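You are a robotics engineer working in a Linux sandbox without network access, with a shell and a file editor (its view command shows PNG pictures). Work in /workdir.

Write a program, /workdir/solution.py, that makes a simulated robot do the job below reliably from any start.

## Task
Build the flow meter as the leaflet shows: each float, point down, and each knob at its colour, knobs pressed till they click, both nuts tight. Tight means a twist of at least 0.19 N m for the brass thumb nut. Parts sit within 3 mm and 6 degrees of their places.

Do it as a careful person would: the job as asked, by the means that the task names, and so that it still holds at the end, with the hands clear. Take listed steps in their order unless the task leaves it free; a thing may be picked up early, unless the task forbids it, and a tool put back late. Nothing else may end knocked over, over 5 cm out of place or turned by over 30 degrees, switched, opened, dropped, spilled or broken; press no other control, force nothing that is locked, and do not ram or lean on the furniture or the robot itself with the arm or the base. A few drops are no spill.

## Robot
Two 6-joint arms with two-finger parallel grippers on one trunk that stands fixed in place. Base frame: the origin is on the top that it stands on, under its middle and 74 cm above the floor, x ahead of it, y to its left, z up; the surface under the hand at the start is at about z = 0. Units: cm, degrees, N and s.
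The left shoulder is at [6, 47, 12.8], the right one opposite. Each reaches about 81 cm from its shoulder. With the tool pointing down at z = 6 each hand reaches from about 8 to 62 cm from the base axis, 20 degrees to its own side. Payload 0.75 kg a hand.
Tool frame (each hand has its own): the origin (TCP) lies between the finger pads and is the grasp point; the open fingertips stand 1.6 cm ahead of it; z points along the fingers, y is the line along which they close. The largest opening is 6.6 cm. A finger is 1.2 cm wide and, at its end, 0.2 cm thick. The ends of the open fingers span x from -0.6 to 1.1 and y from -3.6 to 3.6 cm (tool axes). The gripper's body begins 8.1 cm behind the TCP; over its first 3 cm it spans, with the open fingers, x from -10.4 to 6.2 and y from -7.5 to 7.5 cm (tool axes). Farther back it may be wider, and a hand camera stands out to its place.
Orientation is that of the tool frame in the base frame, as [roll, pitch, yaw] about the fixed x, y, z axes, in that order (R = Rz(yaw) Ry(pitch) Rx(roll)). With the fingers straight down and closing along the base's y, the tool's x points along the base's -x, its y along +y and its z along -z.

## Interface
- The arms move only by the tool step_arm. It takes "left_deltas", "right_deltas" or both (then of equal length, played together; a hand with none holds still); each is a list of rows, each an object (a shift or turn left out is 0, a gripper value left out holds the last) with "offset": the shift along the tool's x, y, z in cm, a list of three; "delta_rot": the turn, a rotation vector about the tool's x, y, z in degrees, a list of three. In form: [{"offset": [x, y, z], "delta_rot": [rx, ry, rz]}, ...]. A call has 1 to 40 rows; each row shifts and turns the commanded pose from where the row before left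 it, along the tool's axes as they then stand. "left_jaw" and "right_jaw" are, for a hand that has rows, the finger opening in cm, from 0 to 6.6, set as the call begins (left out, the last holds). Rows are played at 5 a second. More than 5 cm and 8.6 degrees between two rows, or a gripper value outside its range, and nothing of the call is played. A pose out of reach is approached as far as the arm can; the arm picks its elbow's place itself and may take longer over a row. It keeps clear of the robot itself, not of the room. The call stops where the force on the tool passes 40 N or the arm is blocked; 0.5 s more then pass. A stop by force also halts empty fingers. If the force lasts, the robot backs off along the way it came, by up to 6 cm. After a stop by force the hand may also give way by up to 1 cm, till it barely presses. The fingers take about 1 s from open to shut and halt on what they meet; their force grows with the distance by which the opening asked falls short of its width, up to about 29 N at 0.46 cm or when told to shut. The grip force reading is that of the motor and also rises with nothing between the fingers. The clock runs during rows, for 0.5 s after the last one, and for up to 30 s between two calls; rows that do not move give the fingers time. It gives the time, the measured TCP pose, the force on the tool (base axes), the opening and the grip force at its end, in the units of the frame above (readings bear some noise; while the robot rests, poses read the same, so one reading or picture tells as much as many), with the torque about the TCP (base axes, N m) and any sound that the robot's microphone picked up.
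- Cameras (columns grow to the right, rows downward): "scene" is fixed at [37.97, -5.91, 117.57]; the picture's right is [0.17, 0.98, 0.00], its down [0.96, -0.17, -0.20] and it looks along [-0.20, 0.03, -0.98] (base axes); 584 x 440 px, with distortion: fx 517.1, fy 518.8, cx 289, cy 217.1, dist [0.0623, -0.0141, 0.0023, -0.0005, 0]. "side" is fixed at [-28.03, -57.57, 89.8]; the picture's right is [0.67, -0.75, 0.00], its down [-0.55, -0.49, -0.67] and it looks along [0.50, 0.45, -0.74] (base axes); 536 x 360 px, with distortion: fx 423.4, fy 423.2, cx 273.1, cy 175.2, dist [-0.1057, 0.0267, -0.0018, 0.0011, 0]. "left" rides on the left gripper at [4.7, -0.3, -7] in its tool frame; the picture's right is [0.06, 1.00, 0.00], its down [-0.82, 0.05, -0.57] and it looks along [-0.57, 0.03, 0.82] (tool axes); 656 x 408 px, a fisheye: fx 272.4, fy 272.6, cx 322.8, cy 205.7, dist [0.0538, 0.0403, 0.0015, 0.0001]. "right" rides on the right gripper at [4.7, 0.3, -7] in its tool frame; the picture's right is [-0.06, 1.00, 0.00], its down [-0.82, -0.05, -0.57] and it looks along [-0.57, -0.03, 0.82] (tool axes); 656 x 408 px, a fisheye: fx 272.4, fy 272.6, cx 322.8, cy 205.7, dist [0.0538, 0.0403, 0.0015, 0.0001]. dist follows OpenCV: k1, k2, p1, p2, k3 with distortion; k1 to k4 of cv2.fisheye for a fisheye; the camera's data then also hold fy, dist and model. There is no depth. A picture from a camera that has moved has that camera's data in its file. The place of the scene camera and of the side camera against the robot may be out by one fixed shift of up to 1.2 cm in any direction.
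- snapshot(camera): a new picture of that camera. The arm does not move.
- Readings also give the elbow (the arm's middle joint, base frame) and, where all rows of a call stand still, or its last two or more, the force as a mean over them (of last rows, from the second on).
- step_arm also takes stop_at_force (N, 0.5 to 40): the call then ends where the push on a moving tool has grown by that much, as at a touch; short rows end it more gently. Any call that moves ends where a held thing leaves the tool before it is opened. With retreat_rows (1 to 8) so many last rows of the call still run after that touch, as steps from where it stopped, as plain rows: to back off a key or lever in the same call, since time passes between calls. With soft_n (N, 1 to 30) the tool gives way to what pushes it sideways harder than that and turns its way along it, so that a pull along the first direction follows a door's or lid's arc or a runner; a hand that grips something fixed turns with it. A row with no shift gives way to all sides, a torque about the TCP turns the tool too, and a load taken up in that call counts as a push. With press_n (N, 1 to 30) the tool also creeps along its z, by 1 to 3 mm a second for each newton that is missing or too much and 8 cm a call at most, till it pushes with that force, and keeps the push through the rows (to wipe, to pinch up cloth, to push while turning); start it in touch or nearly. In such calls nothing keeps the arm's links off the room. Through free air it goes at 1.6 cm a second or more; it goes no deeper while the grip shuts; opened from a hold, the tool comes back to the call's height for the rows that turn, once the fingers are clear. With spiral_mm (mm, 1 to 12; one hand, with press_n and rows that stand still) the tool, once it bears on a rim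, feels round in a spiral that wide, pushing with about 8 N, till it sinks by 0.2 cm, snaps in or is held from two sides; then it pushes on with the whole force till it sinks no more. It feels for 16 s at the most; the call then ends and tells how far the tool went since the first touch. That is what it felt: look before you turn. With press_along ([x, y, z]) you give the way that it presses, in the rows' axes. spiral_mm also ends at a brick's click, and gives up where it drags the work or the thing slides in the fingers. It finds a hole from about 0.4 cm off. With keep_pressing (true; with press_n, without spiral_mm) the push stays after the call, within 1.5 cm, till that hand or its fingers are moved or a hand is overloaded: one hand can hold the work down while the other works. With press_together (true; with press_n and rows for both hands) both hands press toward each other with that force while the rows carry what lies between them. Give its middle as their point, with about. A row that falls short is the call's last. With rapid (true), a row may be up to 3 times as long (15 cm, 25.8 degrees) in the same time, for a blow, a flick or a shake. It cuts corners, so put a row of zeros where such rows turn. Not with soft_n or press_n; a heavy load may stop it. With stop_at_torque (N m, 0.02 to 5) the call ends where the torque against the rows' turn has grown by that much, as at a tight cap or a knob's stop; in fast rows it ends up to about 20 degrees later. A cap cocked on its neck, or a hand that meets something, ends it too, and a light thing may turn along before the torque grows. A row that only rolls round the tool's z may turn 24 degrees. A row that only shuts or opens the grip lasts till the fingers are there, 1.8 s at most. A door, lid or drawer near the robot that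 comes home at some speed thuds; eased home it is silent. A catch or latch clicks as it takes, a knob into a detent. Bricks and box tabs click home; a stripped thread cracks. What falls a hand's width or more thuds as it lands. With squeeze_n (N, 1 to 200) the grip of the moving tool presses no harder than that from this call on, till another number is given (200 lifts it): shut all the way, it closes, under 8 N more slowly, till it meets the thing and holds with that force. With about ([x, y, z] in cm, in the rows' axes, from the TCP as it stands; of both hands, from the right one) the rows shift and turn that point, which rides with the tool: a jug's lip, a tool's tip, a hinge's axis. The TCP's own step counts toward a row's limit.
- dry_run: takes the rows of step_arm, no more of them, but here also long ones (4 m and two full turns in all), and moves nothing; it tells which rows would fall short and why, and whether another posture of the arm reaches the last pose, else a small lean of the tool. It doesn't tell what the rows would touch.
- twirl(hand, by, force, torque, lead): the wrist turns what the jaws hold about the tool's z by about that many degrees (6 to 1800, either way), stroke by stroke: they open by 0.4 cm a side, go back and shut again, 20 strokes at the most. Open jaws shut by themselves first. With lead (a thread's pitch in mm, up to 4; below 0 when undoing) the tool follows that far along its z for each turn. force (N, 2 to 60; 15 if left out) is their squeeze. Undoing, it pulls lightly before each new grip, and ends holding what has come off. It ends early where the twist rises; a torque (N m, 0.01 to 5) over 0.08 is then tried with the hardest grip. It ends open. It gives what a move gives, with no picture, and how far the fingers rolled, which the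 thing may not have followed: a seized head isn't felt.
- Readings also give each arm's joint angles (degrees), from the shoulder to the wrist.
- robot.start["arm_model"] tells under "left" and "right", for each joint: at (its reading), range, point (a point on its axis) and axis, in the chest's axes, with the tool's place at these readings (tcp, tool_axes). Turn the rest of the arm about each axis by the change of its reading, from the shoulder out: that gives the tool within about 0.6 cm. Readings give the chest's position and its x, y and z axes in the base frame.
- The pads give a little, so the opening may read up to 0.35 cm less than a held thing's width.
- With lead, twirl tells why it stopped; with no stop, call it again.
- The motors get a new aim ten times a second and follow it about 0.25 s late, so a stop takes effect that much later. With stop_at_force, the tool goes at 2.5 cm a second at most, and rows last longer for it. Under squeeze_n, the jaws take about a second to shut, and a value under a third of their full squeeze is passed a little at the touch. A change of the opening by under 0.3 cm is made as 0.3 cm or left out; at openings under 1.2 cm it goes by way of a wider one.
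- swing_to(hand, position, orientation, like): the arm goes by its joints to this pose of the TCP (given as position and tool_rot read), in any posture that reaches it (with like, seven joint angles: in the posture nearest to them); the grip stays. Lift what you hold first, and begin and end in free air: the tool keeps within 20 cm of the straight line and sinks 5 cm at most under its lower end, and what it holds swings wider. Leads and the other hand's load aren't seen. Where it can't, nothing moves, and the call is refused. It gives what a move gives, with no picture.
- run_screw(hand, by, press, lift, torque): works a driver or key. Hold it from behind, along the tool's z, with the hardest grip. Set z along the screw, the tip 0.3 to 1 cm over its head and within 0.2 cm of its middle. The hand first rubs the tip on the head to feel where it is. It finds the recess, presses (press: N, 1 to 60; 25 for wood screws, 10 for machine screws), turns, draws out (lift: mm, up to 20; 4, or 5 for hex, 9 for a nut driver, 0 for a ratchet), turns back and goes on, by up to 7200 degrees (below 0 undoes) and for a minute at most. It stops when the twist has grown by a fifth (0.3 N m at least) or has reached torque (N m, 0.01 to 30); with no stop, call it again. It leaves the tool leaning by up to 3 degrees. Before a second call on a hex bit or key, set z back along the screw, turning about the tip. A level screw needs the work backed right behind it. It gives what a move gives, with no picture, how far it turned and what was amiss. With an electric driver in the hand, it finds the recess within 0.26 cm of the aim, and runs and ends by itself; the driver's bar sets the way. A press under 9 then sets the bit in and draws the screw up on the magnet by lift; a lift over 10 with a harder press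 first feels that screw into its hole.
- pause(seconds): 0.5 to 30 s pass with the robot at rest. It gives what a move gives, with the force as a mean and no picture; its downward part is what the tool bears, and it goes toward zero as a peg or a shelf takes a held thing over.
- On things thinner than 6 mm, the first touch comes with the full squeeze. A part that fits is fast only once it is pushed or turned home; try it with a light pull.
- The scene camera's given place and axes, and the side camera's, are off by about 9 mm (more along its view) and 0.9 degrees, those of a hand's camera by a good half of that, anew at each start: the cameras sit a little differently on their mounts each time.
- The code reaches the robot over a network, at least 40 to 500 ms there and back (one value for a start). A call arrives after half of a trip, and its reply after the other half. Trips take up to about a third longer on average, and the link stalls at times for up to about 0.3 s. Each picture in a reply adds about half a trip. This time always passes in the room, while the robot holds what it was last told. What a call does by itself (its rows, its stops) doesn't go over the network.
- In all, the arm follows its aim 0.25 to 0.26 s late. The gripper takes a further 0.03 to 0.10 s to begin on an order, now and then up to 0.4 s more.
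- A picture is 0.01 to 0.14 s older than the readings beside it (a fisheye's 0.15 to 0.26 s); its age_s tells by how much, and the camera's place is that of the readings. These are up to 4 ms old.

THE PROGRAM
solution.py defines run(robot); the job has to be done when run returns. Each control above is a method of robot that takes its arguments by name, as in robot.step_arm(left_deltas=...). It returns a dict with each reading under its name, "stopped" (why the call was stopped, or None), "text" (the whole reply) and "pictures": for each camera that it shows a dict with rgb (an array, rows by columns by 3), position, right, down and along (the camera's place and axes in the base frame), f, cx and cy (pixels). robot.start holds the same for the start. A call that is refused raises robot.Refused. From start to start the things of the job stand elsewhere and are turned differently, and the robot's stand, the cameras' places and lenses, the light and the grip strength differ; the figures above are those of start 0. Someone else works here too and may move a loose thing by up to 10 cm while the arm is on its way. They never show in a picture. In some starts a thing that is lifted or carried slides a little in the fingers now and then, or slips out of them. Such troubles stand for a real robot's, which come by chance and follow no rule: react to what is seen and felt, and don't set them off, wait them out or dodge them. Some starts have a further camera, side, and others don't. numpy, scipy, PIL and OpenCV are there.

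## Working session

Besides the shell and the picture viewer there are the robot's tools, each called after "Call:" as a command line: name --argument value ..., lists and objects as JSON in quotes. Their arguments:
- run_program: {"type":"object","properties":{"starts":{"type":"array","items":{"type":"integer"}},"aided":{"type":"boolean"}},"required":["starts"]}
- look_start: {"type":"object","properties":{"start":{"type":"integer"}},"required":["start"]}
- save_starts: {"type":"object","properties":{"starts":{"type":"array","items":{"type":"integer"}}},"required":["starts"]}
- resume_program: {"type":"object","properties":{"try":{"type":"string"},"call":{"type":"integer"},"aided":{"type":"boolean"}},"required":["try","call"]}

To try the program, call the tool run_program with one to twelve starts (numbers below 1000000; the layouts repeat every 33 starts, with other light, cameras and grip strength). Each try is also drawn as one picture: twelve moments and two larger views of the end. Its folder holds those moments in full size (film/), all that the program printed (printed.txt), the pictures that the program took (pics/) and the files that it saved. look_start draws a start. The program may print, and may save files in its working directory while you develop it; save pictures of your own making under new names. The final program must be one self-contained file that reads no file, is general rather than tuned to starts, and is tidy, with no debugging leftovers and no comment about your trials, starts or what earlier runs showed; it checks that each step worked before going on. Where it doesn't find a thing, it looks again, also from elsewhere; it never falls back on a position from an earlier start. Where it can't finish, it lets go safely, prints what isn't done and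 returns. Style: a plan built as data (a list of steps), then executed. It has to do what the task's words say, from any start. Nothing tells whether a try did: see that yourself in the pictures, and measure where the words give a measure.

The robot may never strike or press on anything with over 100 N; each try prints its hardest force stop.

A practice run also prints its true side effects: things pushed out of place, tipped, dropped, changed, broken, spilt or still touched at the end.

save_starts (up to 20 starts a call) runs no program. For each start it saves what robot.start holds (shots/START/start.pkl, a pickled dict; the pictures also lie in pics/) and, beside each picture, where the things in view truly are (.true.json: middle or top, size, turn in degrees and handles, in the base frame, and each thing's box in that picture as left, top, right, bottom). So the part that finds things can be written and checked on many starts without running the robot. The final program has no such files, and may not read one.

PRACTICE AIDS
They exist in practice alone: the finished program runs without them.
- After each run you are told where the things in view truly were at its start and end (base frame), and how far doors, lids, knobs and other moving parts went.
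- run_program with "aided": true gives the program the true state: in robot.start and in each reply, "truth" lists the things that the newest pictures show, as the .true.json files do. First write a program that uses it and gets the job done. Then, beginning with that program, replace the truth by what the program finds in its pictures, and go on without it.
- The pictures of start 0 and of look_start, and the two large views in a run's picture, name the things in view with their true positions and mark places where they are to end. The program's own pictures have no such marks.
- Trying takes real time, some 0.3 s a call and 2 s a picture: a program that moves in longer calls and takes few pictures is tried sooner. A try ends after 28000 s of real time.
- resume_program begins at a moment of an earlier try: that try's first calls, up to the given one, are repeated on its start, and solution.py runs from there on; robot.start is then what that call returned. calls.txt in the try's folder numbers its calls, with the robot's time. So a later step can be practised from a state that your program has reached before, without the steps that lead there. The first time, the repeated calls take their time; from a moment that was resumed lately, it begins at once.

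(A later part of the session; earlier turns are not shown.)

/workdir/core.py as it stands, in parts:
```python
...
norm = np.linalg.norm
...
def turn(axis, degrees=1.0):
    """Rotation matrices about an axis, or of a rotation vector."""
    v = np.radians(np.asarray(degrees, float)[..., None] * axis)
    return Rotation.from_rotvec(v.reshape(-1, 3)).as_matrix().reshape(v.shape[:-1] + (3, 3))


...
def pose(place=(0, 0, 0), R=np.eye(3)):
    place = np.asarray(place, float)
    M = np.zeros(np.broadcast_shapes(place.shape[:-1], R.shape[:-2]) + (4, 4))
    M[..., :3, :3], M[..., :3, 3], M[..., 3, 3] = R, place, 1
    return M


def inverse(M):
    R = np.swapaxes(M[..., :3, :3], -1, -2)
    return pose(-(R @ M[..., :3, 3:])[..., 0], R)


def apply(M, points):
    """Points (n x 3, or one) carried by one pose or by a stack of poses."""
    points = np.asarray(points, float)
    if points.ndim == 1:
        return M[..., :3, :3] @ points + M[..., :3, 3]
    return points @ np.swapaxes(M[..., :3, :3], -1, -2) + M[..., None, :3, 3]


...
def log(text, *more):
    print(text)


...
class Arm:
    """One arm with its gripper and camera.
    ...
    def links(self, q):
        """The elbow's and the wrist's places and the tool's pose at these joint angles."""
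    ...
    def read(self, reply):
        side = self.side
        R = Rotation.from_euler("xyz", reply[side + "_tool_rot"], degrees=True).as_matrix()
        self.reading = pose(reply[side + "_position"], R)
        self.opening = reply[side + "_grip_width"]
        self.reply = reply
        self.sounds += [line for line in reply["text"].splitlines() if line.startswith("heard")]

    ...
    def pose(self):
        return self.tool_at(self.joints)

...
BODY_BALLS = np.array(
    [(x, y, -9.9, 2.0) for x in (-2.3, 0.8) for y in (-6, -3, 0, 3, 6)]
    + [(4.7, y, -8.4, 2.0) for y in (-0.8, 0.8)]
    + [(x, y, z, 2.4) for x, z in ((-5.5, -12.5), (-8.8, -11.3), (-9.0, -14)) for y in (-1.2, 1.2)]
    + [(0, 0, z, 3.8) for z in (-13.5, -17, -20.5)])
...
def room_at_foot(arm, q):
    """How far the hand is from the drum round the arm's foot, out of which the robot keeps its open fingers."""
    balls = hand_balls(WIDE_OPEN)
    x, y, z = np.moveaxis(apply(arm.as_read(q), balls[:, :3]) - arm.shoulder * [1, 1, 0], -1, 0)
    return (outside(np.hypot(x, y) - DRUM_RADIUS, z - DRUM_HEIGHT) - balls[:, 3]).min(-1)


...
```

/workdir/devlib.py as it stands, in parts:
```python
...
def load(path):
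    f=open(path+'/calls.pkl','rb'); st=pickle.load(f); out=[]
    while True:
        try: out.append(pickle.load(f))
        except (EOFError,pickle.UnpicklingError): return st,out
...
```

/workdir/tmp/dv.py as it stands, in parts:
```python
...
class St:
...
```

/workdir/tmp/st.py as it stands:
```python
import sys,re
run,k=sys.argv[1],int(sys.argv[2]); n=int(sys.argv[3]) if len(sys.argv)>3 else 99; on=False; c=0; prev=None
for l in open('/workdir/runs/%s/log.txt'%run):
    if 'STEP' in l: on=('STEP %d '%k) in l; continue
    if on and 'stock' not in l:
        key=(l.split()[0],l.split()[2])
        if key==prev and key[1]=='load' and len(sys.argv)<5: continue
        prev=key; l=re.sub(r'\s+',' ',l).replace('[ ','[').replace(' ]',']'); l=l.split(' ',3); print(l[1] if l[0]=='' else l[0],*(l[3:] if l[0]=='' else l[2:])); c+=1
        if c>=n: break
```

Call:
run_program --starts '[120,140,124,125,126,130,128,131,146,121,142,122]' --aided true

```text
start 120: the program ran to its end; ended at 3402 s after 1914 calls; force stops 0; side effects: none; picture: runs/034_start120/film.png
truly, at the start (base frame, cm): flow tube middle [40.8, 43.9, 5.1], turned -96.0 degrees; red float middle [34.4, 39.0, 2.6], turned -96.0 degrees; outlet stopper middle [44.5, -7.2, 2.3], turned 49.0 degrees; flow tube middle [40.2, 38.4, 5.1], turned -96.0 degrees; yellow float middle [33.8, 33.6, 2.6], turned -96.0 degrees; outlet stopper middle [22.6, -40.8, 2.3], turned -22.0 degrees; flow tube middle [39.6, 32.9, 5.1], turned -96.0 degrees; blue float middle [30.1, 50.4, 1.1], turned 91.0 degrees; outlet stopper middle [15.6, -32.8, 2.3], turned -109.0 degrees; spacer sleeve middle [33.5, -12.1, 4.9], turned -93.0 degrees; spacer sleeve middle [32.5, -29.7, 4.9], turned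 -93.0 degrees; backing plate middle [36.8, -21.1, 5.3], turned -93.0 degrees; head bar middle [22.6, -18.0, 0.8], turned -95.0 degrees; red valve knob middle [15.4, 20.3, 0.9], turned 24.0 degrees; yellow valve knob middle [16.9, 38.6, 0.9], turned -26.0 degrees; blue valve knob middle [26.3, 31.8, 0.9], turned -75.0 degrees
truly, at the end (base frame, cm): flow tube middle [32.0, 10.0, 6.5], turned -150.0 degrees; red float middle [31.9, 14.6, 3.1], turned -98.0 degrees; outlet stopper middle [32.0, 14.6, 12.4], turned 11.0 degrees; flow tube middle [32.0, 14.6, 6.5], turned -105.0 degrees; yellow float middle [32.0, 10.0, 3.1], turned -127.0 degrees; outlet stopper middle [32.0, 10.0, 12.4], turned 115.0 degrees; flow tube middle [39.3, 33.0, 5.1], turned -95.0 degrees; blue float middle [30.1, 50.4, 1.1], turned 91.0 degrees; outlet stopper middle [15.6, -32.8, 2.3], turned -109.0 degrees; spacer sleeve middle [32.0, 18.6, 7.7], turned -71.0 degrees; spacer sleeve middle [32.0, 1.4, 7.7], turned -57.0 degrees; backing plate middle [33.8, 10.1, 7.1], turned -90.0 degrees; head bar middle [32.0, 10.0, 12.7], turned -90.0 degrees; red valve knob middle [27.8, 14.6, 3.8], turned 43.0 degrees; yellow valve knob middle [27.8, 10.0, 3.8], turned -25.0 degrees; blue valve knob middle [27.8, 5.4, 3.8], turned -120.0 degrees
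red knob: injected slip
red knob: the red knob is the other way round
tube: injected slip
tube: the grip missed the tube
tube: the grip missed the tube
tube: the grip missed the tube
tube: the grip missed the tube
tube: the grip missed the tube
tube: the grip missed the tube
tube: the grip missed the tube
tube: the grip missed the tube
tube: the grip missed the tube
FAIL 7
stopper: injected slip

start 140: the program ran to its end; ended at 2096 s after 1321 calls; force stops 0; side effects: none; picture: runs/034_start140/film.png
truly, at the start (base frame, cm): flow tube middle [24.9, 30.5, 5.1], turned -86.0 degrees; red float middle [19.5, 24.6, 2.6], turned -86.0 degrees; outlet stopper middle [7.2, -12.9, 2.3], turned 21.0 degrees; flow tube middle [25.3, 25.1, 5.1], turned -86.0 degrees; yellow float middle [15.9, 11.6, 1.7], turned -171.0 degrees; outlet stopper middle [30.7, -9.9, 2.3], turned 56.0 degrees; flow tube middle [25.7, 19.6, 5.1], turned -86.0 degrees; blue float middle [16.3, 32.2, 1.1], turned 43.0 degrees; outlet stopper middle [22.3, -42.8, 2.3], turned -174.0 degrees; spacer sleeve middle [25.2, -17.4, 4.9], turned -82.0 degrees; spacer sleeve middle [27.6, -34.8, 4.9], turned -82.0 degrees; backing plate middle [30.1, -25.6, 5.3], turned -82.0 degrees; head bar middle [6.6, -28.5, 0.8], turned 103.0 degrees; red valve knob middle [4.8, 15.3, 0.9], turned -156.0 degrees; yellow valve knob middle [0.1, 25.7, 0.9], turned -151.0 degrees; blue valve knob middle [10.0, 28.1, 0.9], turned -164.0 degrees
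truly, at the end (base frame, cm): flow tube middle [22.0, 4.6, 6.5], turned -120.0 degrees; red float middle [21.9, 4.6, 3.1], turned -120.0 degrees; outlet stopper middle [22.0, 4.6, 12.4], turned 6.0 degrees; flow tube middle [22.0, -4.6, 6.5], turned -106.0 degrees; yellow float middle [21.9, 0.0, 3.1], turned -86.0 degrees; outlet stopper middle [22.0, 0.0, 12.4], turned 71.0 degrees; flow tube middle [22.0, 0.0, 6.5], turned -106.0 degrees; outlet stopper middle [22.0, -4.6, 12.4], turned -160.0 degrees; spacer sleeve middle [22.0, 8.6, 7.7], turned -59.0 degrees; spacer sleeve middle [22.0, -8.6, 7.7], turned -50.0 degrees; backing plate middle [23.8, 0.1, 7.1], turned -90.0 degrees; head bar middle [22.0, 0.0, 12.7], turned 90.0 degrees; red valve knob middle [17.8, 4.6, 3.8], turned -156.0 degrees; yellow valve knob middle [17.8, 0.0, 3.8], turned -147.0 degrees; blue valve knob middle [17.8, -4.6, 3.8], turned -108.0 degrees; brass thumb nut middle [22.0, -8.6, 14.2], turned 53.0 degrees
yellow knob: injected slip
yellow knob: the yellow knob is the other way round
blue knob: the blue knob is not where it was
red float: injected slip
nut: injected slip

start 124: the program ran to its end; ended at 2148 s after 1190 calls; force stops 0; side effects: none; picture: runs/034_start124/film.png
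truly, at the start (base frame, cm): flow tube middle [37.6, 45.2, 5.1], turned -81.0 degrees; red float middle [30.1, 37.5, 1.1], turned 105.0 degrees; outlet stopper middle [46.5, -19.5, 2.3], turned 145.0 degrees; flow tube middle [38.5, 39.8, 5.1], turned -81.0 degrees; yellow float middle [26.4, 31.2, 1.1], turned 139.0 degrees; outlet stopper middle [27.6, -22.5, 2.3], turned -109.0 degrees; flow tube middle [39.3, 34.3, 5.1], turned -81.0 degrees; blue float middle [28.5, 46.0, 1.1], turned -59.0 degrees; outlet stopper middle [14.7, -32.9, 2.3], turned 62.0 degrees; spacer sleeve middle [37.5, -8.4, 4.9], turned -91.0 degrees; spacer sleeve middle [37.3, -26.0, 4.9], turned -91.0 degrees; backing plate middle [41.2, -17.2, 5.3], turned -91.0 degrees; head bar middle [14.1, -13.5, 0.8], turned -152.0 degrees; red valve knob middle [13.8, 24.5, 0.9], turned -91.0 degrees; yellow valve knob middle [17.9, 52.4, 0.9], turned 37.0 degrees; blue valve knob middle [2.0, 26.8, 0.9], turned -83.0 degrees
truly, at the end (base frame, cm): flow tube middle [37.6, 45.2, 5.1], turned -81.0 degrees; red float middle [30.1, 37.5, 1.1], turned 105.0 degrees; outlet stopper middle [46.5, -19.5, 2.3], turned 145.0 degrees; flow tube middle [38.5, 39.8, 5.1], turned -81.0 degrees; yellow float middle [26.4, 31.2, 1.1], turned 139.0 degrees; outlet stopper middle [27.6, -22.5, 2.3], turned -109.0 degrees; flow tube middle [39.3, 34.3, 5.1], turned -81.0 degrees; blue float middle [28.5, 46.0, 1.1], turned -59.0 degrees; outlet stopper middle [14.7, -32.9, 2.3], turned 62.0 degrees; spacer sleeve middle [36.9, 4.2, 4.3], turned -76.0 degrees; spacer sleeve middle [32.0, 18.6, 7.7], turned -128.0 degrees; backing plate middle [41.0, -17.2, 5.3], turned -91.0 degrees; head bar middle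 [14.1, -13.5, 0.8], turned -152.0 degrees; red valve knob middle [27.8, 14.6, 3.8], turned -105.0 degrees; yellow valve knob middle [27.8, 10.0, 3.8], turned 10.0 degrees; blue valve knob middle [27.8, 5.4, 3.8], turned 149.0 degrees
yellow knob: the left arm stopped: out of reach
yellow knob: the left arm stopped: out of reach
blue knob: injected slip
blue knob: the blue knob is the other way round
sleeve: injected slip
sleeve: the sleeve does not come to rest on its seat
sleeve: the grip missed the sleeve
sleeve: the grip missed the sleeve
sleeve: the grip missed the sleeve
sleeve: the grip missed the sleeve
sleeve: the grip missed the sleeve
sleeve: the grip missed the sleeve
sleeve: the grip missed the sleeve
sleeve: the grip missed the sleeve
sleeve: the grip missed the sleeve
FAIL 4

start 125: the program ran to its end; ended at 3262 s after 1839 calls; force stops 0; side effects: none; picture: runs/034_start125/film.png
truly, at the start (base frame, cm): flow tube middle [33.8, 40.6, 5.1], turned -82.0 degrees; red float middle [28.8, 34.4, 2.6], turned -82.0 degrees; outlet stopper middle [23.0, -35.8, 2.3], turned 155.0 degrees; flow tube middle [34.6, 35.1, 5.1], turned -82.0 degrees; yellow float middle [24.3, 17.5, 1.1], turned 163.0 degrees; outlet stopper middle [44.3, -31.8, 2.3], turned 65.0 degrees; flow tube middle [35.3, 29.7, 5.1], turned -82.0 degrees; blue float middle [28.1, 39.8, 2.6], turned -82.0 degrees; outlet stopper middle [32.2, -36.0, 2.3], turned 34.0 degrees; spacer sleeve middle [31.6, -10.1, 4.9], turned -84.0 degrees; spacer sleeve middle [33.3, -27.6, 4.9], turned -84.0 degrees; backing plate middle [36.2, -18.5, 5.3], turned -84.0 degrees; head bar middle [14.9, -20.8, 0.8], turned -83.0 degrees; red valve knob middle [11.5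, 25.7, 0.9], turned 146.0 degrees; yellow valve knob middle [21.5, 28.8, 0.9], turned -123.0 degrees; blue valve knob middle [6.5, 28.7, 0.9], turned -165.0 degrees
truly, at the end (base frame, cm): flow tube middle [32.0, 5.0, 6.5], turned -135.0 degrees; red float middle [31.9, 9.6, 3.1], turned -103.0 degrees; outlet stopper middle [32.0, 5.1, 12.4], turned -176.0 degrees; flow tube middle [32.0, 9.6, 6.5], turned -120.0 degrees; yellow float middle [32.0, 5.1, 3.1], turned 169.0 degrees; outlet stopper middle [32.0, 9.6, 12.4], turned 95.0 degrees; flow tube middle [32.0, 0.4, 6.5], turned -106.0 degrees; blue float middle [28.0, 40.6, 2.8], turned -16.0 degrees; outlet stopper middle [32.0, 0.4, 12.4], turned 78.0 degrees; spacer sleeve middle [32.0, 13.6, 7.7], turned -104.0 degrees; spacer sleeve middle [32.0, -3.6, 7.7], turned -52.0 degrees; backing plate middle [33.8, 5.1, 7.1], turned -90.0 degrees; head bar middle [32.0, 5.0, 12.7], turned -90.0 degrees; red valve knob middle [27.8, 9.6, 3.8], turned 130.0 degrees; yellow valve knob middle [27.8, 5.0, 3.8], turned -168.0 degrees; blue valve knob middle [27.8, 0.4, 3.8], turned -136.0 degrees
sleeve: injected slip
blue float: injected slip
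blue float: no blue float is to be seen
blue float: the blue float is not where it was
blue float: no blue float is to be seen
blue float: no blue float is to be seen
blue float: the grip missed the blue float
blue float: no blue float is to be seen
blue float: no blue float is to be seen
blue float: no blue float is to be seen
FAIL 10
head bar: something is in the right hand's way
nut: injected slip
nut: no nut is to be seen
nut: no nut is to be seen
nut: no hand can take the nut to its place
nut: no hand can take the nut to its place

start 126: the program ran to its end; ended at 6422 s after 3810 calls; force stops 0; side effects: none; picture: runs/034_start126/film.png
truly, at the start (base frame, cm): flow tube middle [29.8, 32.8, 5.1], turned -89.0 degrees; red float middle [35.6, 23.8, 1.1], turned 143.0 degrees; outlet stopper middle [41.2, -29.3, 2.3], turned 98.0 degrees; flow tube middle [29.8, 27.3, 5.1], turned -89.0 degrees; yellow float middle [22.6, 15.0, 1.1], turned -139.0 degrees; outlet stopper middle [24.6, -14.0, 2.3], turned 74.0 degrees; flow tube middle [29.9, 21.8, 5.1], turned -89.0 degrees; blue float middle [24.0, 36.2, 1.1], turned 0.0 degrees; outlet stopper middle [39.9, -13.3, 2.3], turned 155.0 degrees; spacer sleeve middle [28.4, -20.5, 4.9], turned -83.0 degrees; spacer sleeve middle [30.5, -38.0, 4.9], turned -83.0 degrees; backing plate middle [33.3, -28.8, 5.3], turned -83.0 degrees; head bar middle [15.4, -12.3, 0.8], turned 89.0 degrees; red valve knob middle [16.3, 10.6, 0.9], turned -56.0 degrees; yellow valve knob middle [8.4, 28.6, 0.9], turned 31.0 degrees; blue valve knob middle [19.2, 30.5, 0.9], turned -85.0 degrees
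truly, at the end (base frame, cm): flow tube middle [27.0, 4.6, 6.5], turned -116.0 degrees; red float middle [27.0, 4.5, 3.1], turned 127.0 degrees; outlet stopper middle [62.7, -31.4, 1.0], turned 68.0 degrees; flow tube middle [27.0, 0.0, 6.5], turned -136.0 degrees; yellow float middle [27.0, 0.0, 3.1], turned -141.0 degrees; outlet stopper middle [27.0, 0.0, 12.4], turned 119.0 degrees; flow tube middle [29.7, 21.9, 5.1], turned -89.0 degrees; blue float middle [24.0, 36.2, 1.1], turned 0.0 degrees; outlet stopper middle [27.0, 4.6, 12.4], turned -175.0 degrees; spacer sleeve middle [27.0, -8.6, 7.7], turned -75.0 degrees; spacer sleeve middle [27.0, 8.6, 7.7], turned -34.0 degrees; backing plate middle [37.7, -28.0, 1.4], turned -83.0 degrees; head bar middle [27.0, 0.0, 12.7], turned 90.0 degrees; red valve knob middle [22.8, 4.6, 3.8], turned -72.0 degrees; yellow valve knob middle [22.8, 0.0, 3.8], turned 16.0 degrees; blue valve knob middle [22.8, -4.6, 3.8], turned -115.0 degrees
tube: injected slip
tube: the grip missed the tube
tube: the grip missed the tube
tube: the grip missed the tube
tube: the grip missed the tube
tube: the grip missed the tube
tube: the grip missed the tube
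tube: the grip missed the tube
tube: the grip missed the tube
tube: the grip missed the tube
FAIL 7
stopper: injected slip
stopper: the right arm stopped: stopped in row 1 (right hand): the held thing left the tool; the commanded pose is now the measured one
backing plate: the right arm stopped: stopped in row 7 (right hand): the held thing left the tool; the commanded pose is now the measured one
backing plate: no backing plate is to be seen
backing plate: no backing plate is to be seen
backing plate: no backing plate is to be seen
backing plate: no backing plate is to be seen
nut: injected slip
nut: a nut does not come tight
nut: a nut does not come tight
nut: a nut does not come tight
nut: a nut does not come tight
nut: a nut does not come tight
nut: a nut does not come tight
nut: a nut does not come tight
nut: a nut does not come tight
nut: a nut does not come tight
FAIL 17

start 130: the program ran to its end; ended at 3005 s after 1635 calls; force stops 0; side effects: none; picture: runs/034_start130/film.png
truly, at the start (base frame, cm): flow tube middle [36.6, 44.9, 5.1], turned -114.0 degrees; red float middle [29.1, 42.2, 2.6], turned -114.0 degrees; outlet stopper middle [19.1, -32.1, 2.3], turned 27.0 degrees; flow tube middle [34.4, 39.9, 5.1], turned -114.0 degrees; yellow float middle [28.4, 19.7, 1.7], turned -171.0 degrees; outlet stopper middle [44.2, 14.5, 2.3], turned -81.0 degrees; flow tube middle [32.2, 34.8, 5.1], turned -114.0 degrees; blue float middle [31.3, 47.2, 2.6], turned -114.0 degrees; outlet stopper middle [16.7, 7.8, 2.3], turned -88.0 degrees; spacer sleeve middle [37.2, -12.7, 4.9], turned -89.0 degrees; spacer sleeve middle [37.6, -30.3, 4.9], turned -89.0 degrees; backing plate middle [41.2, -21.4, 5.3], turned -89.0 degrees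; head bar middle [20.6, -21.7, 0.8], turned 30.0 degrees; red valve knob middle [24.1, 24.8, 0.9], turned 82.0 degrees; yellow valve knob middle [17.7, 42.2, 0.9], turned 175.0 degrees; blue valve knob middle [10.4, 31.9, 0.9], turned -20.0 degrees
truly, at the end (base frame, cm): flow tube middle [32.0, 10.0, 6.5], turned -158.0 degrees; red float middle [32.1, 14.6, 3.1], turned 113.0 degrees; outlet stopper middle [32.0, 5.4, 12.4], turned 20.0 degrees; flow tube middle [32.0, 5.4, 6.5], turned -70.0 degrees; outlet stopper middle [32.0, 10.0, 12.4], turned -91.0 degrees; flow tube middle [32.0, 14.6, 6.5], turned -135.0 degrees; blue float middle [32.0, 5.4, 3.1], turned -161.0 degrees; outlet stopper middle [32.0, 14.6, 12.4], turned -56.0 degrees; spacer sleeve middle [32.0, 18.6, 7.7], turned -72.0 degrees; spacer sleeve middle [32.0, 1.4, 7.7], turned -54.0 degrees; backing plate middle [34.1, 10.1, 7.1], turned -90.0 degrees; head bar middle [21.3, 3.5, 2.2], turned 109.0 degrees; red valve knob middle [27.8, 14.6, 3.8], turned 67.0 degrees; yellow valve knob middle [17.7, 42.2, 0.9], turned 175.0 degrees; blue valve knob middle [10.4, 31.9, 0.9], turned -20.0 degrees; brass thumb nut middle [6.7, -33.3, 0.7], turned -144.0 degrees
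yellow knob: the left arm stopped: out of reach
yellow knob: the left arm stopped: out of reach
yellow knob: the left arm stopped: out of reach
yellow knob: the left arm stopped: out of reach
yellow knob: the left arm stopped: out of reach
yellow knob: the left arm stopped: out of reach
yellow knob: the left arm stopped: out of reach
yellow knob: the left arm stopped: out of reach
yellow knob: the left arm stopped: out of reach
FAIL 1
withdrawing: the left arm stopped: out of reach
blue knob: no hand can take the blue knob to its place
blue knob: the left arm stopped: out of reach
blue knob: the left arm stopped: out of reach
blue knob: the left arm stopped: out of reach
blue knob: the left arm stopped: out of reach
blue knob: the left arm stopped: out of reach
blue knob: the left arm stopped: out of reach
blue knob: the left arm stopped: out of reach
blue knob: the left arm stopped: out of reach
FAIL 2
withdrawing: the left arm stopped: out of reach
tube: injected slip
red float: injected slip
red float: the red float is not where it was
red float: the red float is not where it was
red float: the red float is not where it was
stopper: injected slip
head bar: the right arm stopped: stopped in row 22 (right hand): the held thing left the tool; the commanded pose is now the measured one
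head bar: no head bar is to be seen
head bar: no head bar is to be seen
head bar: no head bar is to be seen
head bar: no head bar is to be seen
head bar: no head bar is to be seen
head bar: no head bar is to be seen
head bar: no head bar is to be seen
head bar: no head bar is to be seen
FAIL 15

start 128: the program ran to its end; ended at 4846 s after 2871 calls; force stops 0; side effects: none; picture: runs/034_start128/film.png
truly, at the start (base frame, cm): flow tube middle [41.0, 46.5, 5.1], turned -85.0 degrees; red float middle [26.6, 43.6, 1.1], turned -147.0 degrees; outlet stopper middle [21.7, 19.0, 2.3], turned 9.0 degrees; flow tube middle [41.5, 41.0, 5.1], turned -85.0 degrees; yellow float middle [24.4, 36.3, 1.1], turned 62.0 degrees; outlet stopper middle [14.0, -0.9, 1.1], turned 2.0 degrees; flow tube middle [42.0, 35.5, 5.1], turned -85.0 degrees; blue float middle [25.8, 54.1, 1.1], turned -162.0 degrees; outlet stopper middle [32.5, 1.2, 2.3], turned 40.0 degrees; spacer sleeve middle [38.3, -7.1, 4.9], turned -88.0 degrees; spacer sleeve middle [38.8, -24.7, 4.9], turned -88.0 degrees; backing plate middle [42.3, -15.8, 5.3], turned -88.0 degrees; head bar middle [13.9, -10.1, 0.8], turned 1.0 degrees; red valve knob middle [4.0, 31.3, 0.9], turned -99.0 degrees; yellow valve knob middle [29.4, 49.9, 0.9], turned 20.0 degrees; blue valve knob middle [20.9, 34.2, 0.9], turned -137.0 degrees
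truly, at the end (base frame, cm): flow tube middle [32.0, 15.0, 6.5], turned -135.0 degrees; red float middle [32.1, 19.7, 3.1], turned -158.0 degrees; outlet stopper middle [31.9, 19.6, 12.4], turned 23.0 degrees; flow tube middle [32.0, 19.6, 6.5], turned -135.0 degrees; yellow float middle [32.0, 15.0, 3.1], turned 89.0 degrees; outlet stopper middle [32.0, 10.4, 12.4], turned -122.0 degrees; flow tube middle [32.0, 10.4, 6.5], turned -135.0 degrees; blue float middle [32.0, 10.4, 3.1], turned 132.0 degrees; outlet stopper middle [32.0, 15.0, 12.4], turned 25.0 degrees; spacer sleeve middle [32.0, 23.6, 7.7], turned -72.0 degrees; spacer sleeve middle [32.0, 6.4, 7.7], turned -54.0 degrees; backing plate middle [33.8, 15.0, 7.1], turned -90.0 degrees; head bar middle [32.0, 15.0, 12.7], turned -90.0 degrees; red valve knob middle [27.8, 19.6, 3.8], turned -88.0 degrees; yellow valve knob middle [27.8, 15.0, 3.8], turned -11.0 degrees; blue valve knob middle [27.8, 10.4, 3.8], turned 109.0 degrees
red knob: injected slip
blue knob: the blue knob is not where it was
yellow float: injected slip
nut: injected slip
nut: a nut does not come tight
nut: a nut does not come tight
nut: a nut does not come tight
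nut: a nut does not come tight
nut: a nut does not come tight
nut: a nut does not come tight
nut: something is in the left hand's way
nut: a nut does not come tight
FAIL 17

start 131: the program ran to its end; ended at 1896 s after 1071 calls; force stops 0; side effects: none; picture: runs/034_start131/film.png
truly, at the start (base frame, cm): flow tube middle [41.2, 37.0, 5.1], turned -91.0 degrees; red float middle [26.3, 36.0, 1.1], turned -77.0 degrees; outlet stopper middle [16.8, 4.6, 2.3], turned 24.0 degrees; flow tube middle [41.1, 31.5, 5.1], turned -91.0 degrees; yellow float middle [30.7, 26.2, 1.1], turned 96.0 degrees; outlet stopper middle [45.0, -6.8, 2.3], turned 61.0 degrees; flow tube middle [40.9, 26.0, 5.1], turned -91.0 degrees; blue float middle [25.5, 45.8, 1.1], turned -176.0 degrees; outlet stopper middle [23.4, -20.4, 2.3], turned 127.0 degrees; spacer sleeve middle [36.6, -9.3, 4.9], turned -91.0 degrees; spacer sleeve middle [36.3, -26.8, 4.9], turned -91.0 degrees; backing plate middle [40.3, -18.1, 5.3], turned -91.0 degrees; head bar middle [13.2, -27.2, 0.8], turned -8.0 degrees; red valve knob middle [17.7, 22.2, 0.9], turned -70.0 degrees; yellow valve knob middle [21.5, 27.9, 0.9], turned 169.0 degrees; blue valve knob middle [27.0, 27.9, 0.9], turned 112.0 degrees
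truly, at the end (base frame, cm): flow tube middle [41.2, 37.0, 5.1], turned -91.0 degrees; red float middle [26.3, 36.0, 1.1], turned -77.0 degrees; outlet stopper middle [16.8, 4.6, 2.3], turned 24.0 degrees; flow tube middle [41.1, 31.5, 5.1], turned -91.0 degrees; yellow float middle [30.7, 26.2, 1.1], turned 96.0 degrees; outlet stopper middle [45.0, -6.8, 2.3], turned 61.0 degrees; flow tube middle [40.9, 26.0, 5.1], turned -91.0 degrees; blue float middle [25.5, 45.8, 1.1], turned -176.0 degrees; outlet stopper middle [23.4, -20.4, 2.3], turned 127.0 degrees; spacer sleeve middle [40.1, 3.1, 0.6], turned 80.0 degrees; spacer sleeve middle [32.0, 18.6, 7.7], turned -155.0 degrees; backing plate middle [40.2, -18.0, 5.3], turned -91.0 degrees; head bar middle [13.2, -27.2, 0.8], turned -8.0 degrees; red valve knob middle [27.8, 14.6, 3.8], turned -103.0 degrees; yellow valve knob middle [27.8, 10.0, 3.8], turned -177.0 degrees; blue valve knob middle [27.8, 5.4, 3.8], turned 124.0 degrees
sleeve: injected slip
sleeve: the sleeve does not come to rest on its seat
sleeve: the sleeve does not come to rest on its seat
sleeve: the grip missed the sleeve
sleeve: the grip missed the sleeve
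sleeve: the grip missed the sleeve
sleeve: the grip missed the sleeve
sleeve: the grip missed the sleeve
sleeve: the grip missed the sleeve
sleeve: the grip missed the sleeve
sleeve: the grip missed the sleeve
sleeve: the grip missed the sleeve
FAIL 4

start 146: the program ran to its end; ended at 3849 s after 2236 calls; force stops 0; side effects: none; picture: runs/034_start146/film.png
truly, at the start (base frame, cm): flow tube middle [36.3, 33.8, 5.1], turned -70.0 degrees; red float middle [32.7, 26.6, 2.6], turned -70.0 degrees; outlet stopper middle [29.8, -50.1, 2.3], turned 136.0 degrees; flow tube middle [38.1, 28.6, 5.1], turned -70.0 degrees; yellow float middle [28.8, 15.2, 1.1], turned 85.0 degrees; outlet stopper middle [32.8, -42.2, 2.3], turned 11.0 degrees; flow tube middle [40.0, 23.4, 5.1], turned -70.0 degrees; blue float middle [30.8, 31.8, 2.6], turned -70.0 degrees; outlet stopper middle [43.6, -11.7, 2.3], turned 105.0 degrees; spacer sleeve middle [37.9, -18.8, 4.9], turned -88.0 degrees; spacer sleeve middle [38.5, -36.4, 4.9], turned -88.0 degrees; backing plate middle [42.0, -27.5, 5.3], turned -88.0 degrees; head bar middle [14.2, -22.3, 0.8], turned 43.0 degrees; red valve knob middle [18.1, 13.4, 0.9], turned -86.0 degrees; yellow valve knob middle [30.6, 41.4, 0.9], turned 153.0 degrees; blue valve knob middle [0.3, 19.7, 0.9], turned -174.0 degrees
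truly, at the end (base frame, cm): flow tube middle [32.0, 4.6, 6.5], turned -113.0 degrees; red float middle [29.1, 0.9, 3.0], turned -147.0 degrees; outlet stopper middle [32.0, -4.6, 12.4], turned -50.0 degrees; flow tube middle [32.0, -4.6, 6.5], turned -105.0 degrees; yellow float middle [32.0, 0.1, 3.1], turned 134.0 degrees; outlet stopper middle [32.0, 0.0, 12.4], turned 57.0 degrees; flow tube middle [32.0, 0.0, 6.5], turned -91.0 degrees; blue float middle [32.0, -4.6, 3.1], turned 3.0 degrees; outlet stopper middle [32.0, 4.6, 12.4], turned 136.0 degrees; spacer sleeve middle [32.0, -8.6, 7.7], turned -75.0 degrees; spacer sleeve middle [32.0, 8.6, 7.7], turned -48.0 degrees; backing plate middle [33.8, 0.1, 7.1], turned -90.0 degrees; head bar middle [32.0, 0.1, 12.7], turned 90.0 degrees; red valve knob middle [27.8, 4.6, 3.8], turned -102.0 degrees; yellow valve knob middle [29.4, 12.9, 0.9], turned -4.0 degrees; blue valve knob middle [27.8, -4.6, 3.8], turned -145.0 degrees
yellow knob: injected slip
yellow knob: no yellow knob is to be seen
yellow knob: no yellow knob is to be seen
yellow knob: no yellow knob is to be seen
yellow knob: no yellow knob is to be seen
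yellow knob: no yellow knob is to be seen
yellow knob: no yellow knob is to be seen
yellow knob: no yellow knob is to be seen
yellow knob: no yellow knob is to be seen
FAIL 1
red float: the red float is not to be seen in its place
red float: no red float is to be seen
red float: no red float is to be seen
red float: no red float is to be seen
red float: no red float is to be seen
red float: no red float is to be seen
red float: no red float is to be seen
red float: no red float is to be seen
red float: no red float is to be seen
FAIL 8
blue float: injected slip
stopper: injected slip

start 121: the program ran to its end; ended at 1037 s after 529 calls; force stops 0; side effects: none; picture: runs/034_start121/film.png
truly, at the start (base frame, cm): flow tube middle [36.9, 32.6, 5.1], turned -89.0 degrees; red float middle [41.8, 25.3, 1.1], turned 127.0 degrees; outlet stopper middle [27.7, -35.9, 2.3], turned 0.0 degrees; flow tube middle [37.0, 27.1, 5.1], turned -89.0 degrees; yellow float middle [33.9, 13.6, 1.1], turned -92.0 degrees; outlet stopper middle [17.1, -23.6, 2.3], turned 7.0 degrees; flow tube middle [37.0, 21.6, 5.1], turned -89.0 degrees; blue float middle [31.1, 32.6, 2.6], turned -89.0 degrees; outlet stopper middle [15.5, -36.5, 2.3], turned -178.0 degrees; spacer sleeve middle [37.0, -16.5, 4.9], turned -86.0 degrees; spacer sleeve middle [38.2, -34.1, 4.9], turned -86.0 degrees; backing plate middle [41.4, -25.1, 5.3], turned -86.0 degrees; head bar middle [25.2, -22.5, 0.8], turned -90.0 degrees; red valve knob middle [22.8, 11.8, 0.9], turned -45.0 degrees; yellow valve knob middle [16.3, 26.3, 0.9], turned 143.0 degrees; blue valve knob middle [20.9, 23.8, 0.9], turned 94.0 degrees
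truly, at the end (base frame, cm): flow tube middle [36.9, 32.6, 5.1], turned -89.0 degrees; red float middle [41.8, 25.3, 1.1], turned 127.0 degrees; outlet stopper middle [27.7, -35.9, 2.3], turned 0.0 degrees; flow tube middle [37.0, 27.1, 5.1], turned -89.0 degrees; yellow float middle [33.9, 13.6, 1.1], turned -92.0 degrees; outlet stopper middle [17.1, -23.6, 2.3], turned 7.0 degrees; flow tube middle [37.0, 21.6, 5.1], turned -89.0 degrees; blue float middle [31.1, 32.6, 2.6], turned -89.0 degrees; outlet stopper middle [15.5, -36.5, 2.3], turned -178.0 degrees; spacer sleeve middle [35.5, -13.8, 2.4], turned -19.0 degrees; spacer sleeve middle [32.0, 8.6, 7.7], turned -48.0 degrees; backing plate middle [41.3, -25.1, 5.3], turned -86.0 degrees; head bar middle [25.2, -22.5, 0.8], turned -90.0 degrees; red valve knob middle [27.8, 4.6, 3.8], turned -75.0 degrees; yellow valve knob middle [27.8, 0.0, 3.8], turned 111.0 degrees; blue valve knob middle [27.8, -4.6, 3.8], turned -17.0 degrees
blue knob: injected slip
blue knob: the blue knob is the other way round
sleeve: injected slip
sleeve: no hand can take the sleeve to its place
sleeve: no hand can take the sleeve to its place
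sleeve: no hand can take the sleeve to its place
sleeve: no hand can take the sleeve to its place
sleeve: no hand can take the sleeve to its place
sleeve: no hand can take the sleeve to its place
sleeve: no hand can take the sleeve to its place
sleeve: no hand can take the sleeve to its place
FAIL 4

start 142: the program ran to its end; ended at 3629 s after 1857 calls; force stops 0; side effects: none; picture: runs/034_start142/film.png
truly, at the start (base frame, cm): flow tube middle [36.1, 45.6, 5.1], turned -97.0 degrees; red float middle [29.7, 40.9, 2.6], turned -97.0 degrees; outlet stopper middle [33.5, 12.2, 2.3], turned -50.0 degrees; flow tube middle [35.4, 40.2, 5.1], turned -97.0 degrees; yellow float middle [19.1, 26.1, 1.1], turned -70.0 degrees; outlet stopper middle [22.7, -33.0, 2.3], turned 175.0 degrees; flow tube middle [34.7, 34.7, 5.1], turned -97.0 degrees; blue float middle [30.3, 46.4, 2.6], turned -97.0 degrees; outlet stopper middle [18.7, -23.9, 2.3], turned -180.0 degrees; spacer sleeve middle [36.2, 0.7, 4.9], turned -101.0 degrees; spacer sleeve middle [32.7, -16.6, 4.9], turned -101.0 degrees; backing plate middle [38.2, -8.7, 5.3], turned -101.0 degrees; head bar middle [15.1, -12.9, 0.8], turned 21.0 degrees; red valve knob middle [10.5, 23.4, 0.9], turned -151.0 degrees; yellow valve knob middle [20.5, 48.8, 0.9], turned -3.0 degrees; blue valve knob middle [25.3, 28.5, 0.9], turned 165.0 degrees
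truly, at the end (base frame, cm): flow tube middle [27.0, 19.6, 6.5], turned -149.0 degrees; outlet stopper middle [27.0, 19.6, 12.4], turned -109.0 degrees; flow tube middle [27.0, 15.0, 6.5], turned -151.0 degrees; yellow float middle [26.9, 15.0, 3.1], turned 67.0 degrees; outlet stopper middle [22.7, -33.0, 2.3], turned 175.0 degrees; flow tube middle [34.5, 34.9, 5.1], turned -95.0 degrees; blue float middle [30.0, 46.5, 2.6], turned -97.0 degrees; outlet stopper middle [27.0, 15.0, 12.4], turned 166.0 degrees; spacer sleeve middle [27.0, 23.6, 7.7], turned -90.0 degrees; spacer sleeve middle [27.0, 6.4, 7.7], turned -83.0 degrees; backing plate middle [28.8, 15.0, 7.1], turned 90.0 degrees; head bar middle [27.0, 15.0, 12.7], turned 90.0 degrees; red valve knob middle [22.8, 19.6, 3.8], turned -166.0 degrees; yellow valve knob middle [22.8, 15.0, 3.8], turned -107.0 degrees; blue valve knob middle [22.8, 10.4, 3.8], turned -68.0 degrees; brass thumb nut middle [27.0, 23.6, 14.2], turned 116.0 degrees
tube: injected slip
tube: the grip missed the tube
tube: the grip missed the tube
tube: the grip missed the tube
tube: the grip missed the tube
tube: the grip missed the tube
tube: the grip missed the tube
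tube: the grip missed the tube
tube: the grip missed the tube
tube: the grip missed the tube
FAIL 7
yellow float: injected slip
stopper: something is in the right hand's way
nut: injected slip
nut: the nut is the other way round

start 122: the program ran to its end; ended at 3243 s after 1663 calls; force stops 0; side effects: none; picture: runs/034_start122/film.png
truly, at the start (base frame, cm): flow tube middle [39.8, 22.2, 5.1], turned -97.0 degrees; red float middle [24.1, 14.2, 1.1], turned 57.0 degrees; outlet stopper middle [46.5, -34.5, 2.3], turned 7.0 degrees; flow tube middle [39.1, 16.8, 5.1], turned -97.0 degrees; yellow float middle [24.6, 10.2, 1.1], turned -67.0 degrees; outlet stopper middle [40.2, -55.0, 2.3], turned 75.0 degrees; flow tube middle [38.4, 11.3, 5.1], turned -97.0 degrees; blue float middle [26.4, 27.0, 1.1], turned 91.0 degrees; outlet stopper middle [42.6, -40.1, 2.3], turned -28.0 degrees; spacer sleeve middle [34.0, -28.2, 4.9], turned -89.0 degrees; spacer sleeve middle [34.3, -45.8, 4.9], turned -89.0 degrees; backing plate middle [38.0, -37.0, 5.3], turned -89.0 degrees; head bar middle [9.1, -20.6, 0.8], turned 116.0 degrees; red valve knob middle [7.5, 2.7, 0.9], turned 55.0 degrees; yellow valve knob middle [31.7, 29.4, 0.9], turned 156.0 degrees; blue valve knob middle [18.8, 9.6, 0.9], turned 138.0 degrees
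truly, at the end (base frame, cm): flow tube middle [32.0, -5.4, 6.5], turned -118.0 degrees; red float middle [32.1, -5.5, 3.1], turned -56.0 degrees; outlet stopper middle [32.0, -14.6, 12.4], turned -25.0 degrees; flow tube middle [32.0, -14.6, 6.5], turned -120.0 degrees; yellow float middle [32.0, -9.9, 3.1], turned -80.0 degrees; outlet stopper middle [32.0, -5.4, 12.4], turned 149.0 degrees; flow tube middle [32.0, -10.0, 6.5], turned -106.0 degrees; blue float middle [32.0, -14.6, 3.1], turned 117.0 degrees; outlet stopper middle [32.0, -10.0, 12.4], turned 31.0 degrees; spacer sleeve middle [32.0, -18.6, 7.7], turned -71.0 degrees; spacer sleeve middle [32.0, -1.4, 7.7], turned -31.0 degrees; backing plate middle [43.7, -33.4, 0.2], turned -89.0 degrees; head bar middle [32.0, -10.0, 12.7], turned 90.0 degrees; red valve knob middle [27.8, -5.4, 3.8], turned 160.0 degrees; yellow valve knob middle [27.8, -10.0, 3.8], turned 111.0 degrees; blue valve knob middle [27.8, -14.6, 3.8], turned 153.0 degrees
red float: injected slip
stopper: injected slip
backing plate: injected slip
backing plate: no backing plate is to be seen
backing plate: no backing plate is to be seen
backing plate: no backing plate is to be seen
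backing plate: no backing plate is to be seen
backing plate: no backing plate is to be seen
backing plate: no backing plate is to be seen
backing plate: no backing plate is to be seen
backing plate: no backing plate is to be seen
FAIL 14
nut: something is in the right hand's way
nut: something is in the right hand's way
nut: the right arm stopped: out of reach
```

```bash
cd /workdir
python3 tmp/st.py 034_start130 1 5; python3 tmp/st.py 034_start124 1 6; cat > tmp/q14.py <<'E'
from ds import *
for run in sys.argv[1:]:
    st,calls=load('runs/'+run); A={h:Arm(St(st),h) for h in('left','right')}; n=0
    for i,(nm,kw,r) in enumerate(calls):
        if nm=='step_arm' and not isinstance(r,str) and 'out of reach' in r['text']:
            side=[k for k in kw if 'deltas' in k][0].split('_')[0]; n+=1
            if n<3: print(run,i+1,len(kw[side+'_deltas']),[l for l in r['text'].splitlines() if 'reach' in l],calls[i-1][0],calls[i-1][2].get(side+'_joint angles'),r[side+'_joint angles'],r[side+'_position'])
E
python3 tmp/q14.py 034_start130 034_start124 034_start122
```

```text
140 yellow knob left cost 2.8 final True lean 15 15 at [17.49 42.01 1.09] opening 3.4 
143 yellow knob 0.69/31 [0.08 -0.01 -0.03 0. -0.04 -0.] | err [0.23 0.04 0.15] tilt 0/0 
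143 way round 0.73/32 0.40/25 -14.6 
145 TROUBLE yellow knob: the left arm stopped: out of reach 
147 TROUBLE yellow knob: the left arm stopped: out of reach 
147 yellow knob left cost 2.7 final True lean 22 22 at [17.28 52.72 1.06] opening 3.4 
150 yellow knob 0.91/40 [0.1 0.03 -0.01 0.03 -0.03 0.] | err [-0.36 -0.08 0.15] tilt 0/0 
150 way round 0.91/40 0.60/38 -9.8 
151 TROUBLE yellow knob: the left arm stopped: out of reach 
156 yellow knob left cost 2.7 final True lean 22 22 at [17.37 52.77 1.05] opening 3.4 
157 TROUBLE yellow knob: the left arm stopped: out of reach 
034_start130 145 4 ["left hand out of reach, approached as far as the arm can: row 2 (row 2: the arm would meet the robot's body; short by 0.4 cm and 0.0 degrees)"] step_arm [25.3, -18.8, 0.0, 151.2, -2.3, 62.4, -1.5] [25.3, -18.1, 0.0, 151.4, -2.3, 61.5, -1.5] [18.13, 42.06, 3.28]
034_start130 147 11 ["left hand out of reach, approached as far as the arm can: row 3 (row 3: the arm would meet the robot's body; short by 0.7 cm and 0.0 degrees)"] pause [25.3, -18.1, 0.0, 151.5, -2.3, 61.5, -1.5] [25.3, -19.8, 0.0, 150.9, -2.3, 64.4, -1.5] [17.8, 42.25, 4.06]
034_start124 151 5 ["left hand out of reach, approached as far as the arm can: row 1 (row 1: the arm would meet the robot's body; short by 0.4 cm and 0.0 degrees)"] snapshot None [-19.8, -17.6, 0.0, 145.0, -3.3, 73.4, -8.8] [18.23, 52.58, 6.32]
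034_start124 157 7 ["left hand out of reach, approached as far as the arm can: row 5 (row 5: the arm would meet the robot's body; short by 0.9 cm and 1.0 degrees)"] dry_run None [-24.0, -21.4, 0.0, 140.8, -1.7, 82.9, -3.1] [17.79, 52.91, 9.72]
034_start122 1536 5 ["right hand out of reach, approached as far as the arm can: row 5 (row 5: the arm would meet the robot's body; short by 0.7 cm and 0.0 degrees)"] snapshot None [-37.4, -18.1, 0.0, 149.6, 10.4, 61.2, 15.8] [19.55, -53.38, 4.03]
```

```bash
cd /workdir && cat > tmp/q14.py <<'E'
from ds import *
import re
for run in sorted(os.path.basename(p) for p in glob.glob('runs/03[34]_*')) if (os:=__import__('os')) else 0:
    if 'reach' not in open(f'runs/{run}/log.txt').read(): continue
    st,calls=load('runs/'+run); A={h:Arm(St(st),h) for h in('left','right')}; seen=[]
    for i,(nm,kw,r) in enumerate(calls):
        if nm=='step_arm' and not isinstance(r,str) and "robot's body" in r['text']:
            side=[k for k in kw if 'deltas' in k][0].split('_')[0]; a=A[side]; a.read(r); q=a.joints
            if any(np.abs(q-s).max()<1.5 for s in seen): continue
            seen.append(q); B=BODY_BALLS; P=apply(a.pose,B[:,:3])-a.shoulder*[1,1,0]; rr=np.hypot(P[:,0],P[:,1])-B[:,3]
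            e=a.links(q)[0]; S=a.shoulder; U=turn(Z,q[0])@turn(Y,q[1]); L=apply(inverse(pose(S,U)),apply(a.pose,B[:,:3]))
            k=rr.argmin(); c=[10,11][rr[10:12].argmin()]; w=(norm(L,axis=1)-B[:,3])
            print(run[4:],i+1,q.round(),'foot %.1f'%room_at_foot(a,q),'min r %.1f z %.1f ball %d'%(rr[k],P[k,2],k),'cam r %.1f z %.1f'%(rr[c],P[c,2]),'to shoulder %.1f ball %d'%(w.min(),w.argmin()),re.findall(r'row \d+: the arm would.*?cm',r['text'])[-1][-7:])
E
python3 tmp/q14.py
```

```text
start81 530 [ 56. -20. 150. -15.  59. 140.] foot -0.6 min r 8.9 z 14.2 ball 0 cam r 17.1 z 11.2 to shoulder 9.0 ball 0  0.4 cm
start82 149 [ -8. -25. 148.  -7.  71. -17.] foot -0.4 min r 8.8 z 16.3 ball 11 cam r 8.8 z 16.3 to shoulder 9.3 ball 11  0.5 cm
start82 164 [ -7. -26. 148.  -7.  73. -18.] foot -0.8 min r 8.5 z 16.6 ball 11 cam r 8.5 z 16.6 to shoulder 9.2 ball 11  0.6 cm
start122 1536 [-37. -18. 150.  10.  61.  16.] foot 0.7 min r 10.2 z 13.3 ball 10 cam r 10.2 z 13.3 to shoulder 10.2 ball 10  0.7 cm
start124 151 [ 20. -18. 145.   3.  73.   9.] foot 0.5 min r 10.0 z 15.9 ball 10 cam r 10.0 z 15.9 to shoulder 10.3 ball 10  0.4 cm
start124 157 [ 24. -22. 141.   2.  83.   3.] foot 0.8 min r 10.0 z 19.3 ball 10 cam r 10.0 z 19.3 to shoulder 11.6 ball 10  0.9 cm
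start130 145 [-25. -18. 152.   2.  61.   1.] foot 0.8 min r 8.6 z 12.6 ball 10 cam r 8.6 z 12.6 to shoulder 8.6 ball 10  0.4 cm
start130 147 [-25. -20. 151.   2.  64.   1.] foot 0.5 min r 8.4 z 13.4 ball 10 cam r 8.4 z 13.4 to shoulder 8.4 ball 10  0.7 cm
```

```bash
cd /workdir && cat > tmp/q15.py <<'E'
# real slip-outs: what happened between the grip and the loss
from ds import *
import os,re
for run in sys.argv[1:]:
    st,calls=load('runs/'+run)
    for i,(nm,kw,r) in enumerate(calls):
        if nm=='step_arm' and not isinstance(r,str) and 'left the tool' in (r['stopped'] or '') and not any(k.endswith('jaw') and v>0 for k,v in kw.items()):
            side=[k for k in kw if 'deltas' in k][0].split('_')[0]; j=i
            while not (calls[j][0]=='step_arm' and calls[j][1].get(side+'_jaw')==0): j-=1
            g=calls[j][2]; p0=np.array(g[side+'_position']); T=min(g['truth'],key=lambda t:norm(np.array(t['centre'])-p0)+9*('holder' in t['name'])); print(run,T['name'])
            for k in range(j,i+2):
                n2,k2,r2=calls[k]
                if isinstance(r2,str) or side+'_position' not in r2: continue
                p=np.array(r2[side+'_position']); C=[t for t in r2['truth'] if t['name']==T['name']]; t=min(C,key=lambda t:norm(np.array(t['centre'])-p)) if C else None
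                print('  ',k+1,n2,len(k2.get(side+'_deltas',[])),'t %.1f'%(r2['time_s']-g['time_s']),'tcp',p-p0,'part-tcp',np.array(t['centre'])-p if t else '',t and t.get('tilt'),r2[side+'_grip_width'],r2[side+'_gripper_force'],(r2['stopped'] or '')[:18])
E
python3 tmp/q15.py 034_start126 034_start130 024_start23 024_start2
```

```text
034_start126 outlet stopper
   1215 step_arm 1 t 0.0 tcp [0. 0. 0.] part-tcp [-0.27  0.55 -3.56] 14 0.59 29.3 
   1216 pause 0 t 1.3 tcp [0.02 0.01 0.03] part-tcp [-0.19  0.54 -3.59] 12 0.56 29.4 
   1217 step_arm 0 t 2.2 tcp [0.03 0.02 0.04] part-tcp [-0.2   0.43 -3.6 ] 10 0.56 28.6 
   1218 pause 0 t 3.5 tcp [0.14 0.05 0.36] part-tcp [ 1.59 -0.4  -4.62] 60 0.0 22.9 
   1219 step_arm 1 t 4.7 tcp [0.09 0.01 0.37] part-tcp [ 3.44 -1.36 -5.33] 106 0.0 22.9 stopped in row 1 (
   1220 pause 0 t 6.0 tcp [0.09 0.01 0.37] part-tcp [ 3.44 -1.36 -5.33] 106 0.0 22.7 
034_start126 backing plate
   1266 step_arm 1 t 0.0 tcp [0. 0. 0.] part-tcp [ 0.09 -1.42 -4.67] 1 0.31 29.4 
   1267 step_arm 7 t 2.2 tcp [-0.18 -0.06  4.77] part-tcp [ 1.07 -1.16 -8.04] 17 0.0 20.2 stopped in row 7 (
   1268 pause 0 t 3.5 tcp [-0.18 -0.06  4.79] part-tcp [  4.87  -0.56 -13.36] 105 0.0 20.1 
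034_start130 head bar
   1070 step_arm 1 t 0.0 tcp [0. 0. 0.] part-tcp [ 0.97  0.16 -1.18] 0 4.38 32.7 
   1071 step_arm 7 t 2.1 tcp [-0.26 -0.16  4.73] part-tcp [ 1.03  0.12 -1.21] 0 4.38 32.6 
   1072 pause 0 t 3.3 tcp [-0.25 -0.16  4.77] part-tcp [ 1.02  0.12 -1.25] 0 4.38 32.3 
   1074 step_arm 29 t 9.3 tcp [ 8.93 25.43 19.23] part-tcp [ -7.36   0.03 -19.01] 90 0.0 22.9 stopped in row 22 
   1075 pause 0 t 10.5 tcp [ 8.92 25.42 19.22] part-tcp [ -7.35   0.04 -19.  ] 90 0.0 23.5 
024_start23 backing plate
   678 step_arm 1 t 0.0 tcp [0. 0. 0.] part-tcp [ 0.14 -2.6  -5.07] 0 0.3 32.3 
   679 step_arm 7 t 2.1 tcp [-0.19 -0.03  4.66] part-tcp [ 1.63 -2.67 -8.43] 22 0.0 25.1 stopped in row 7 (
   680 pause 0 t 3.3 tcp [-0.18 -0.02  4.68] part-tcp [  5.82  -2.78 -13.75] 104 0.0 25.2 
024_start2 blue valve knob
   721 step_arm 1 t 0.0 tcp [0. 0. 0.] part-tcp [9.34 9.57 2.39] 0 1.86 31.6 
   722 step_arm 7 t 2.1 tcp [-0.1   0.27  4.36] part-tcp [ 9.44  9.3  -1.97] 0 1.86 32.3 
   723 pause 0 t 3.2 tcp [-0.1   0.25  4.41] part-tcp [ 9.44  9.32 -2.02] 0 1.86 32.0 
   725 step_arm 17 t 6.6 tcp [ 8.37  8.48 14.89] part-tcp [  0.97   1.09 -12.5 ] 0 0.0 24.8 stopped in row 8 (
   726 pause 0 t 7.8 tcp [ 8.37  8.48 14.89] part-tcp [  0.97   1.09 -12.5 ] 0 0.0 24.7 
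```

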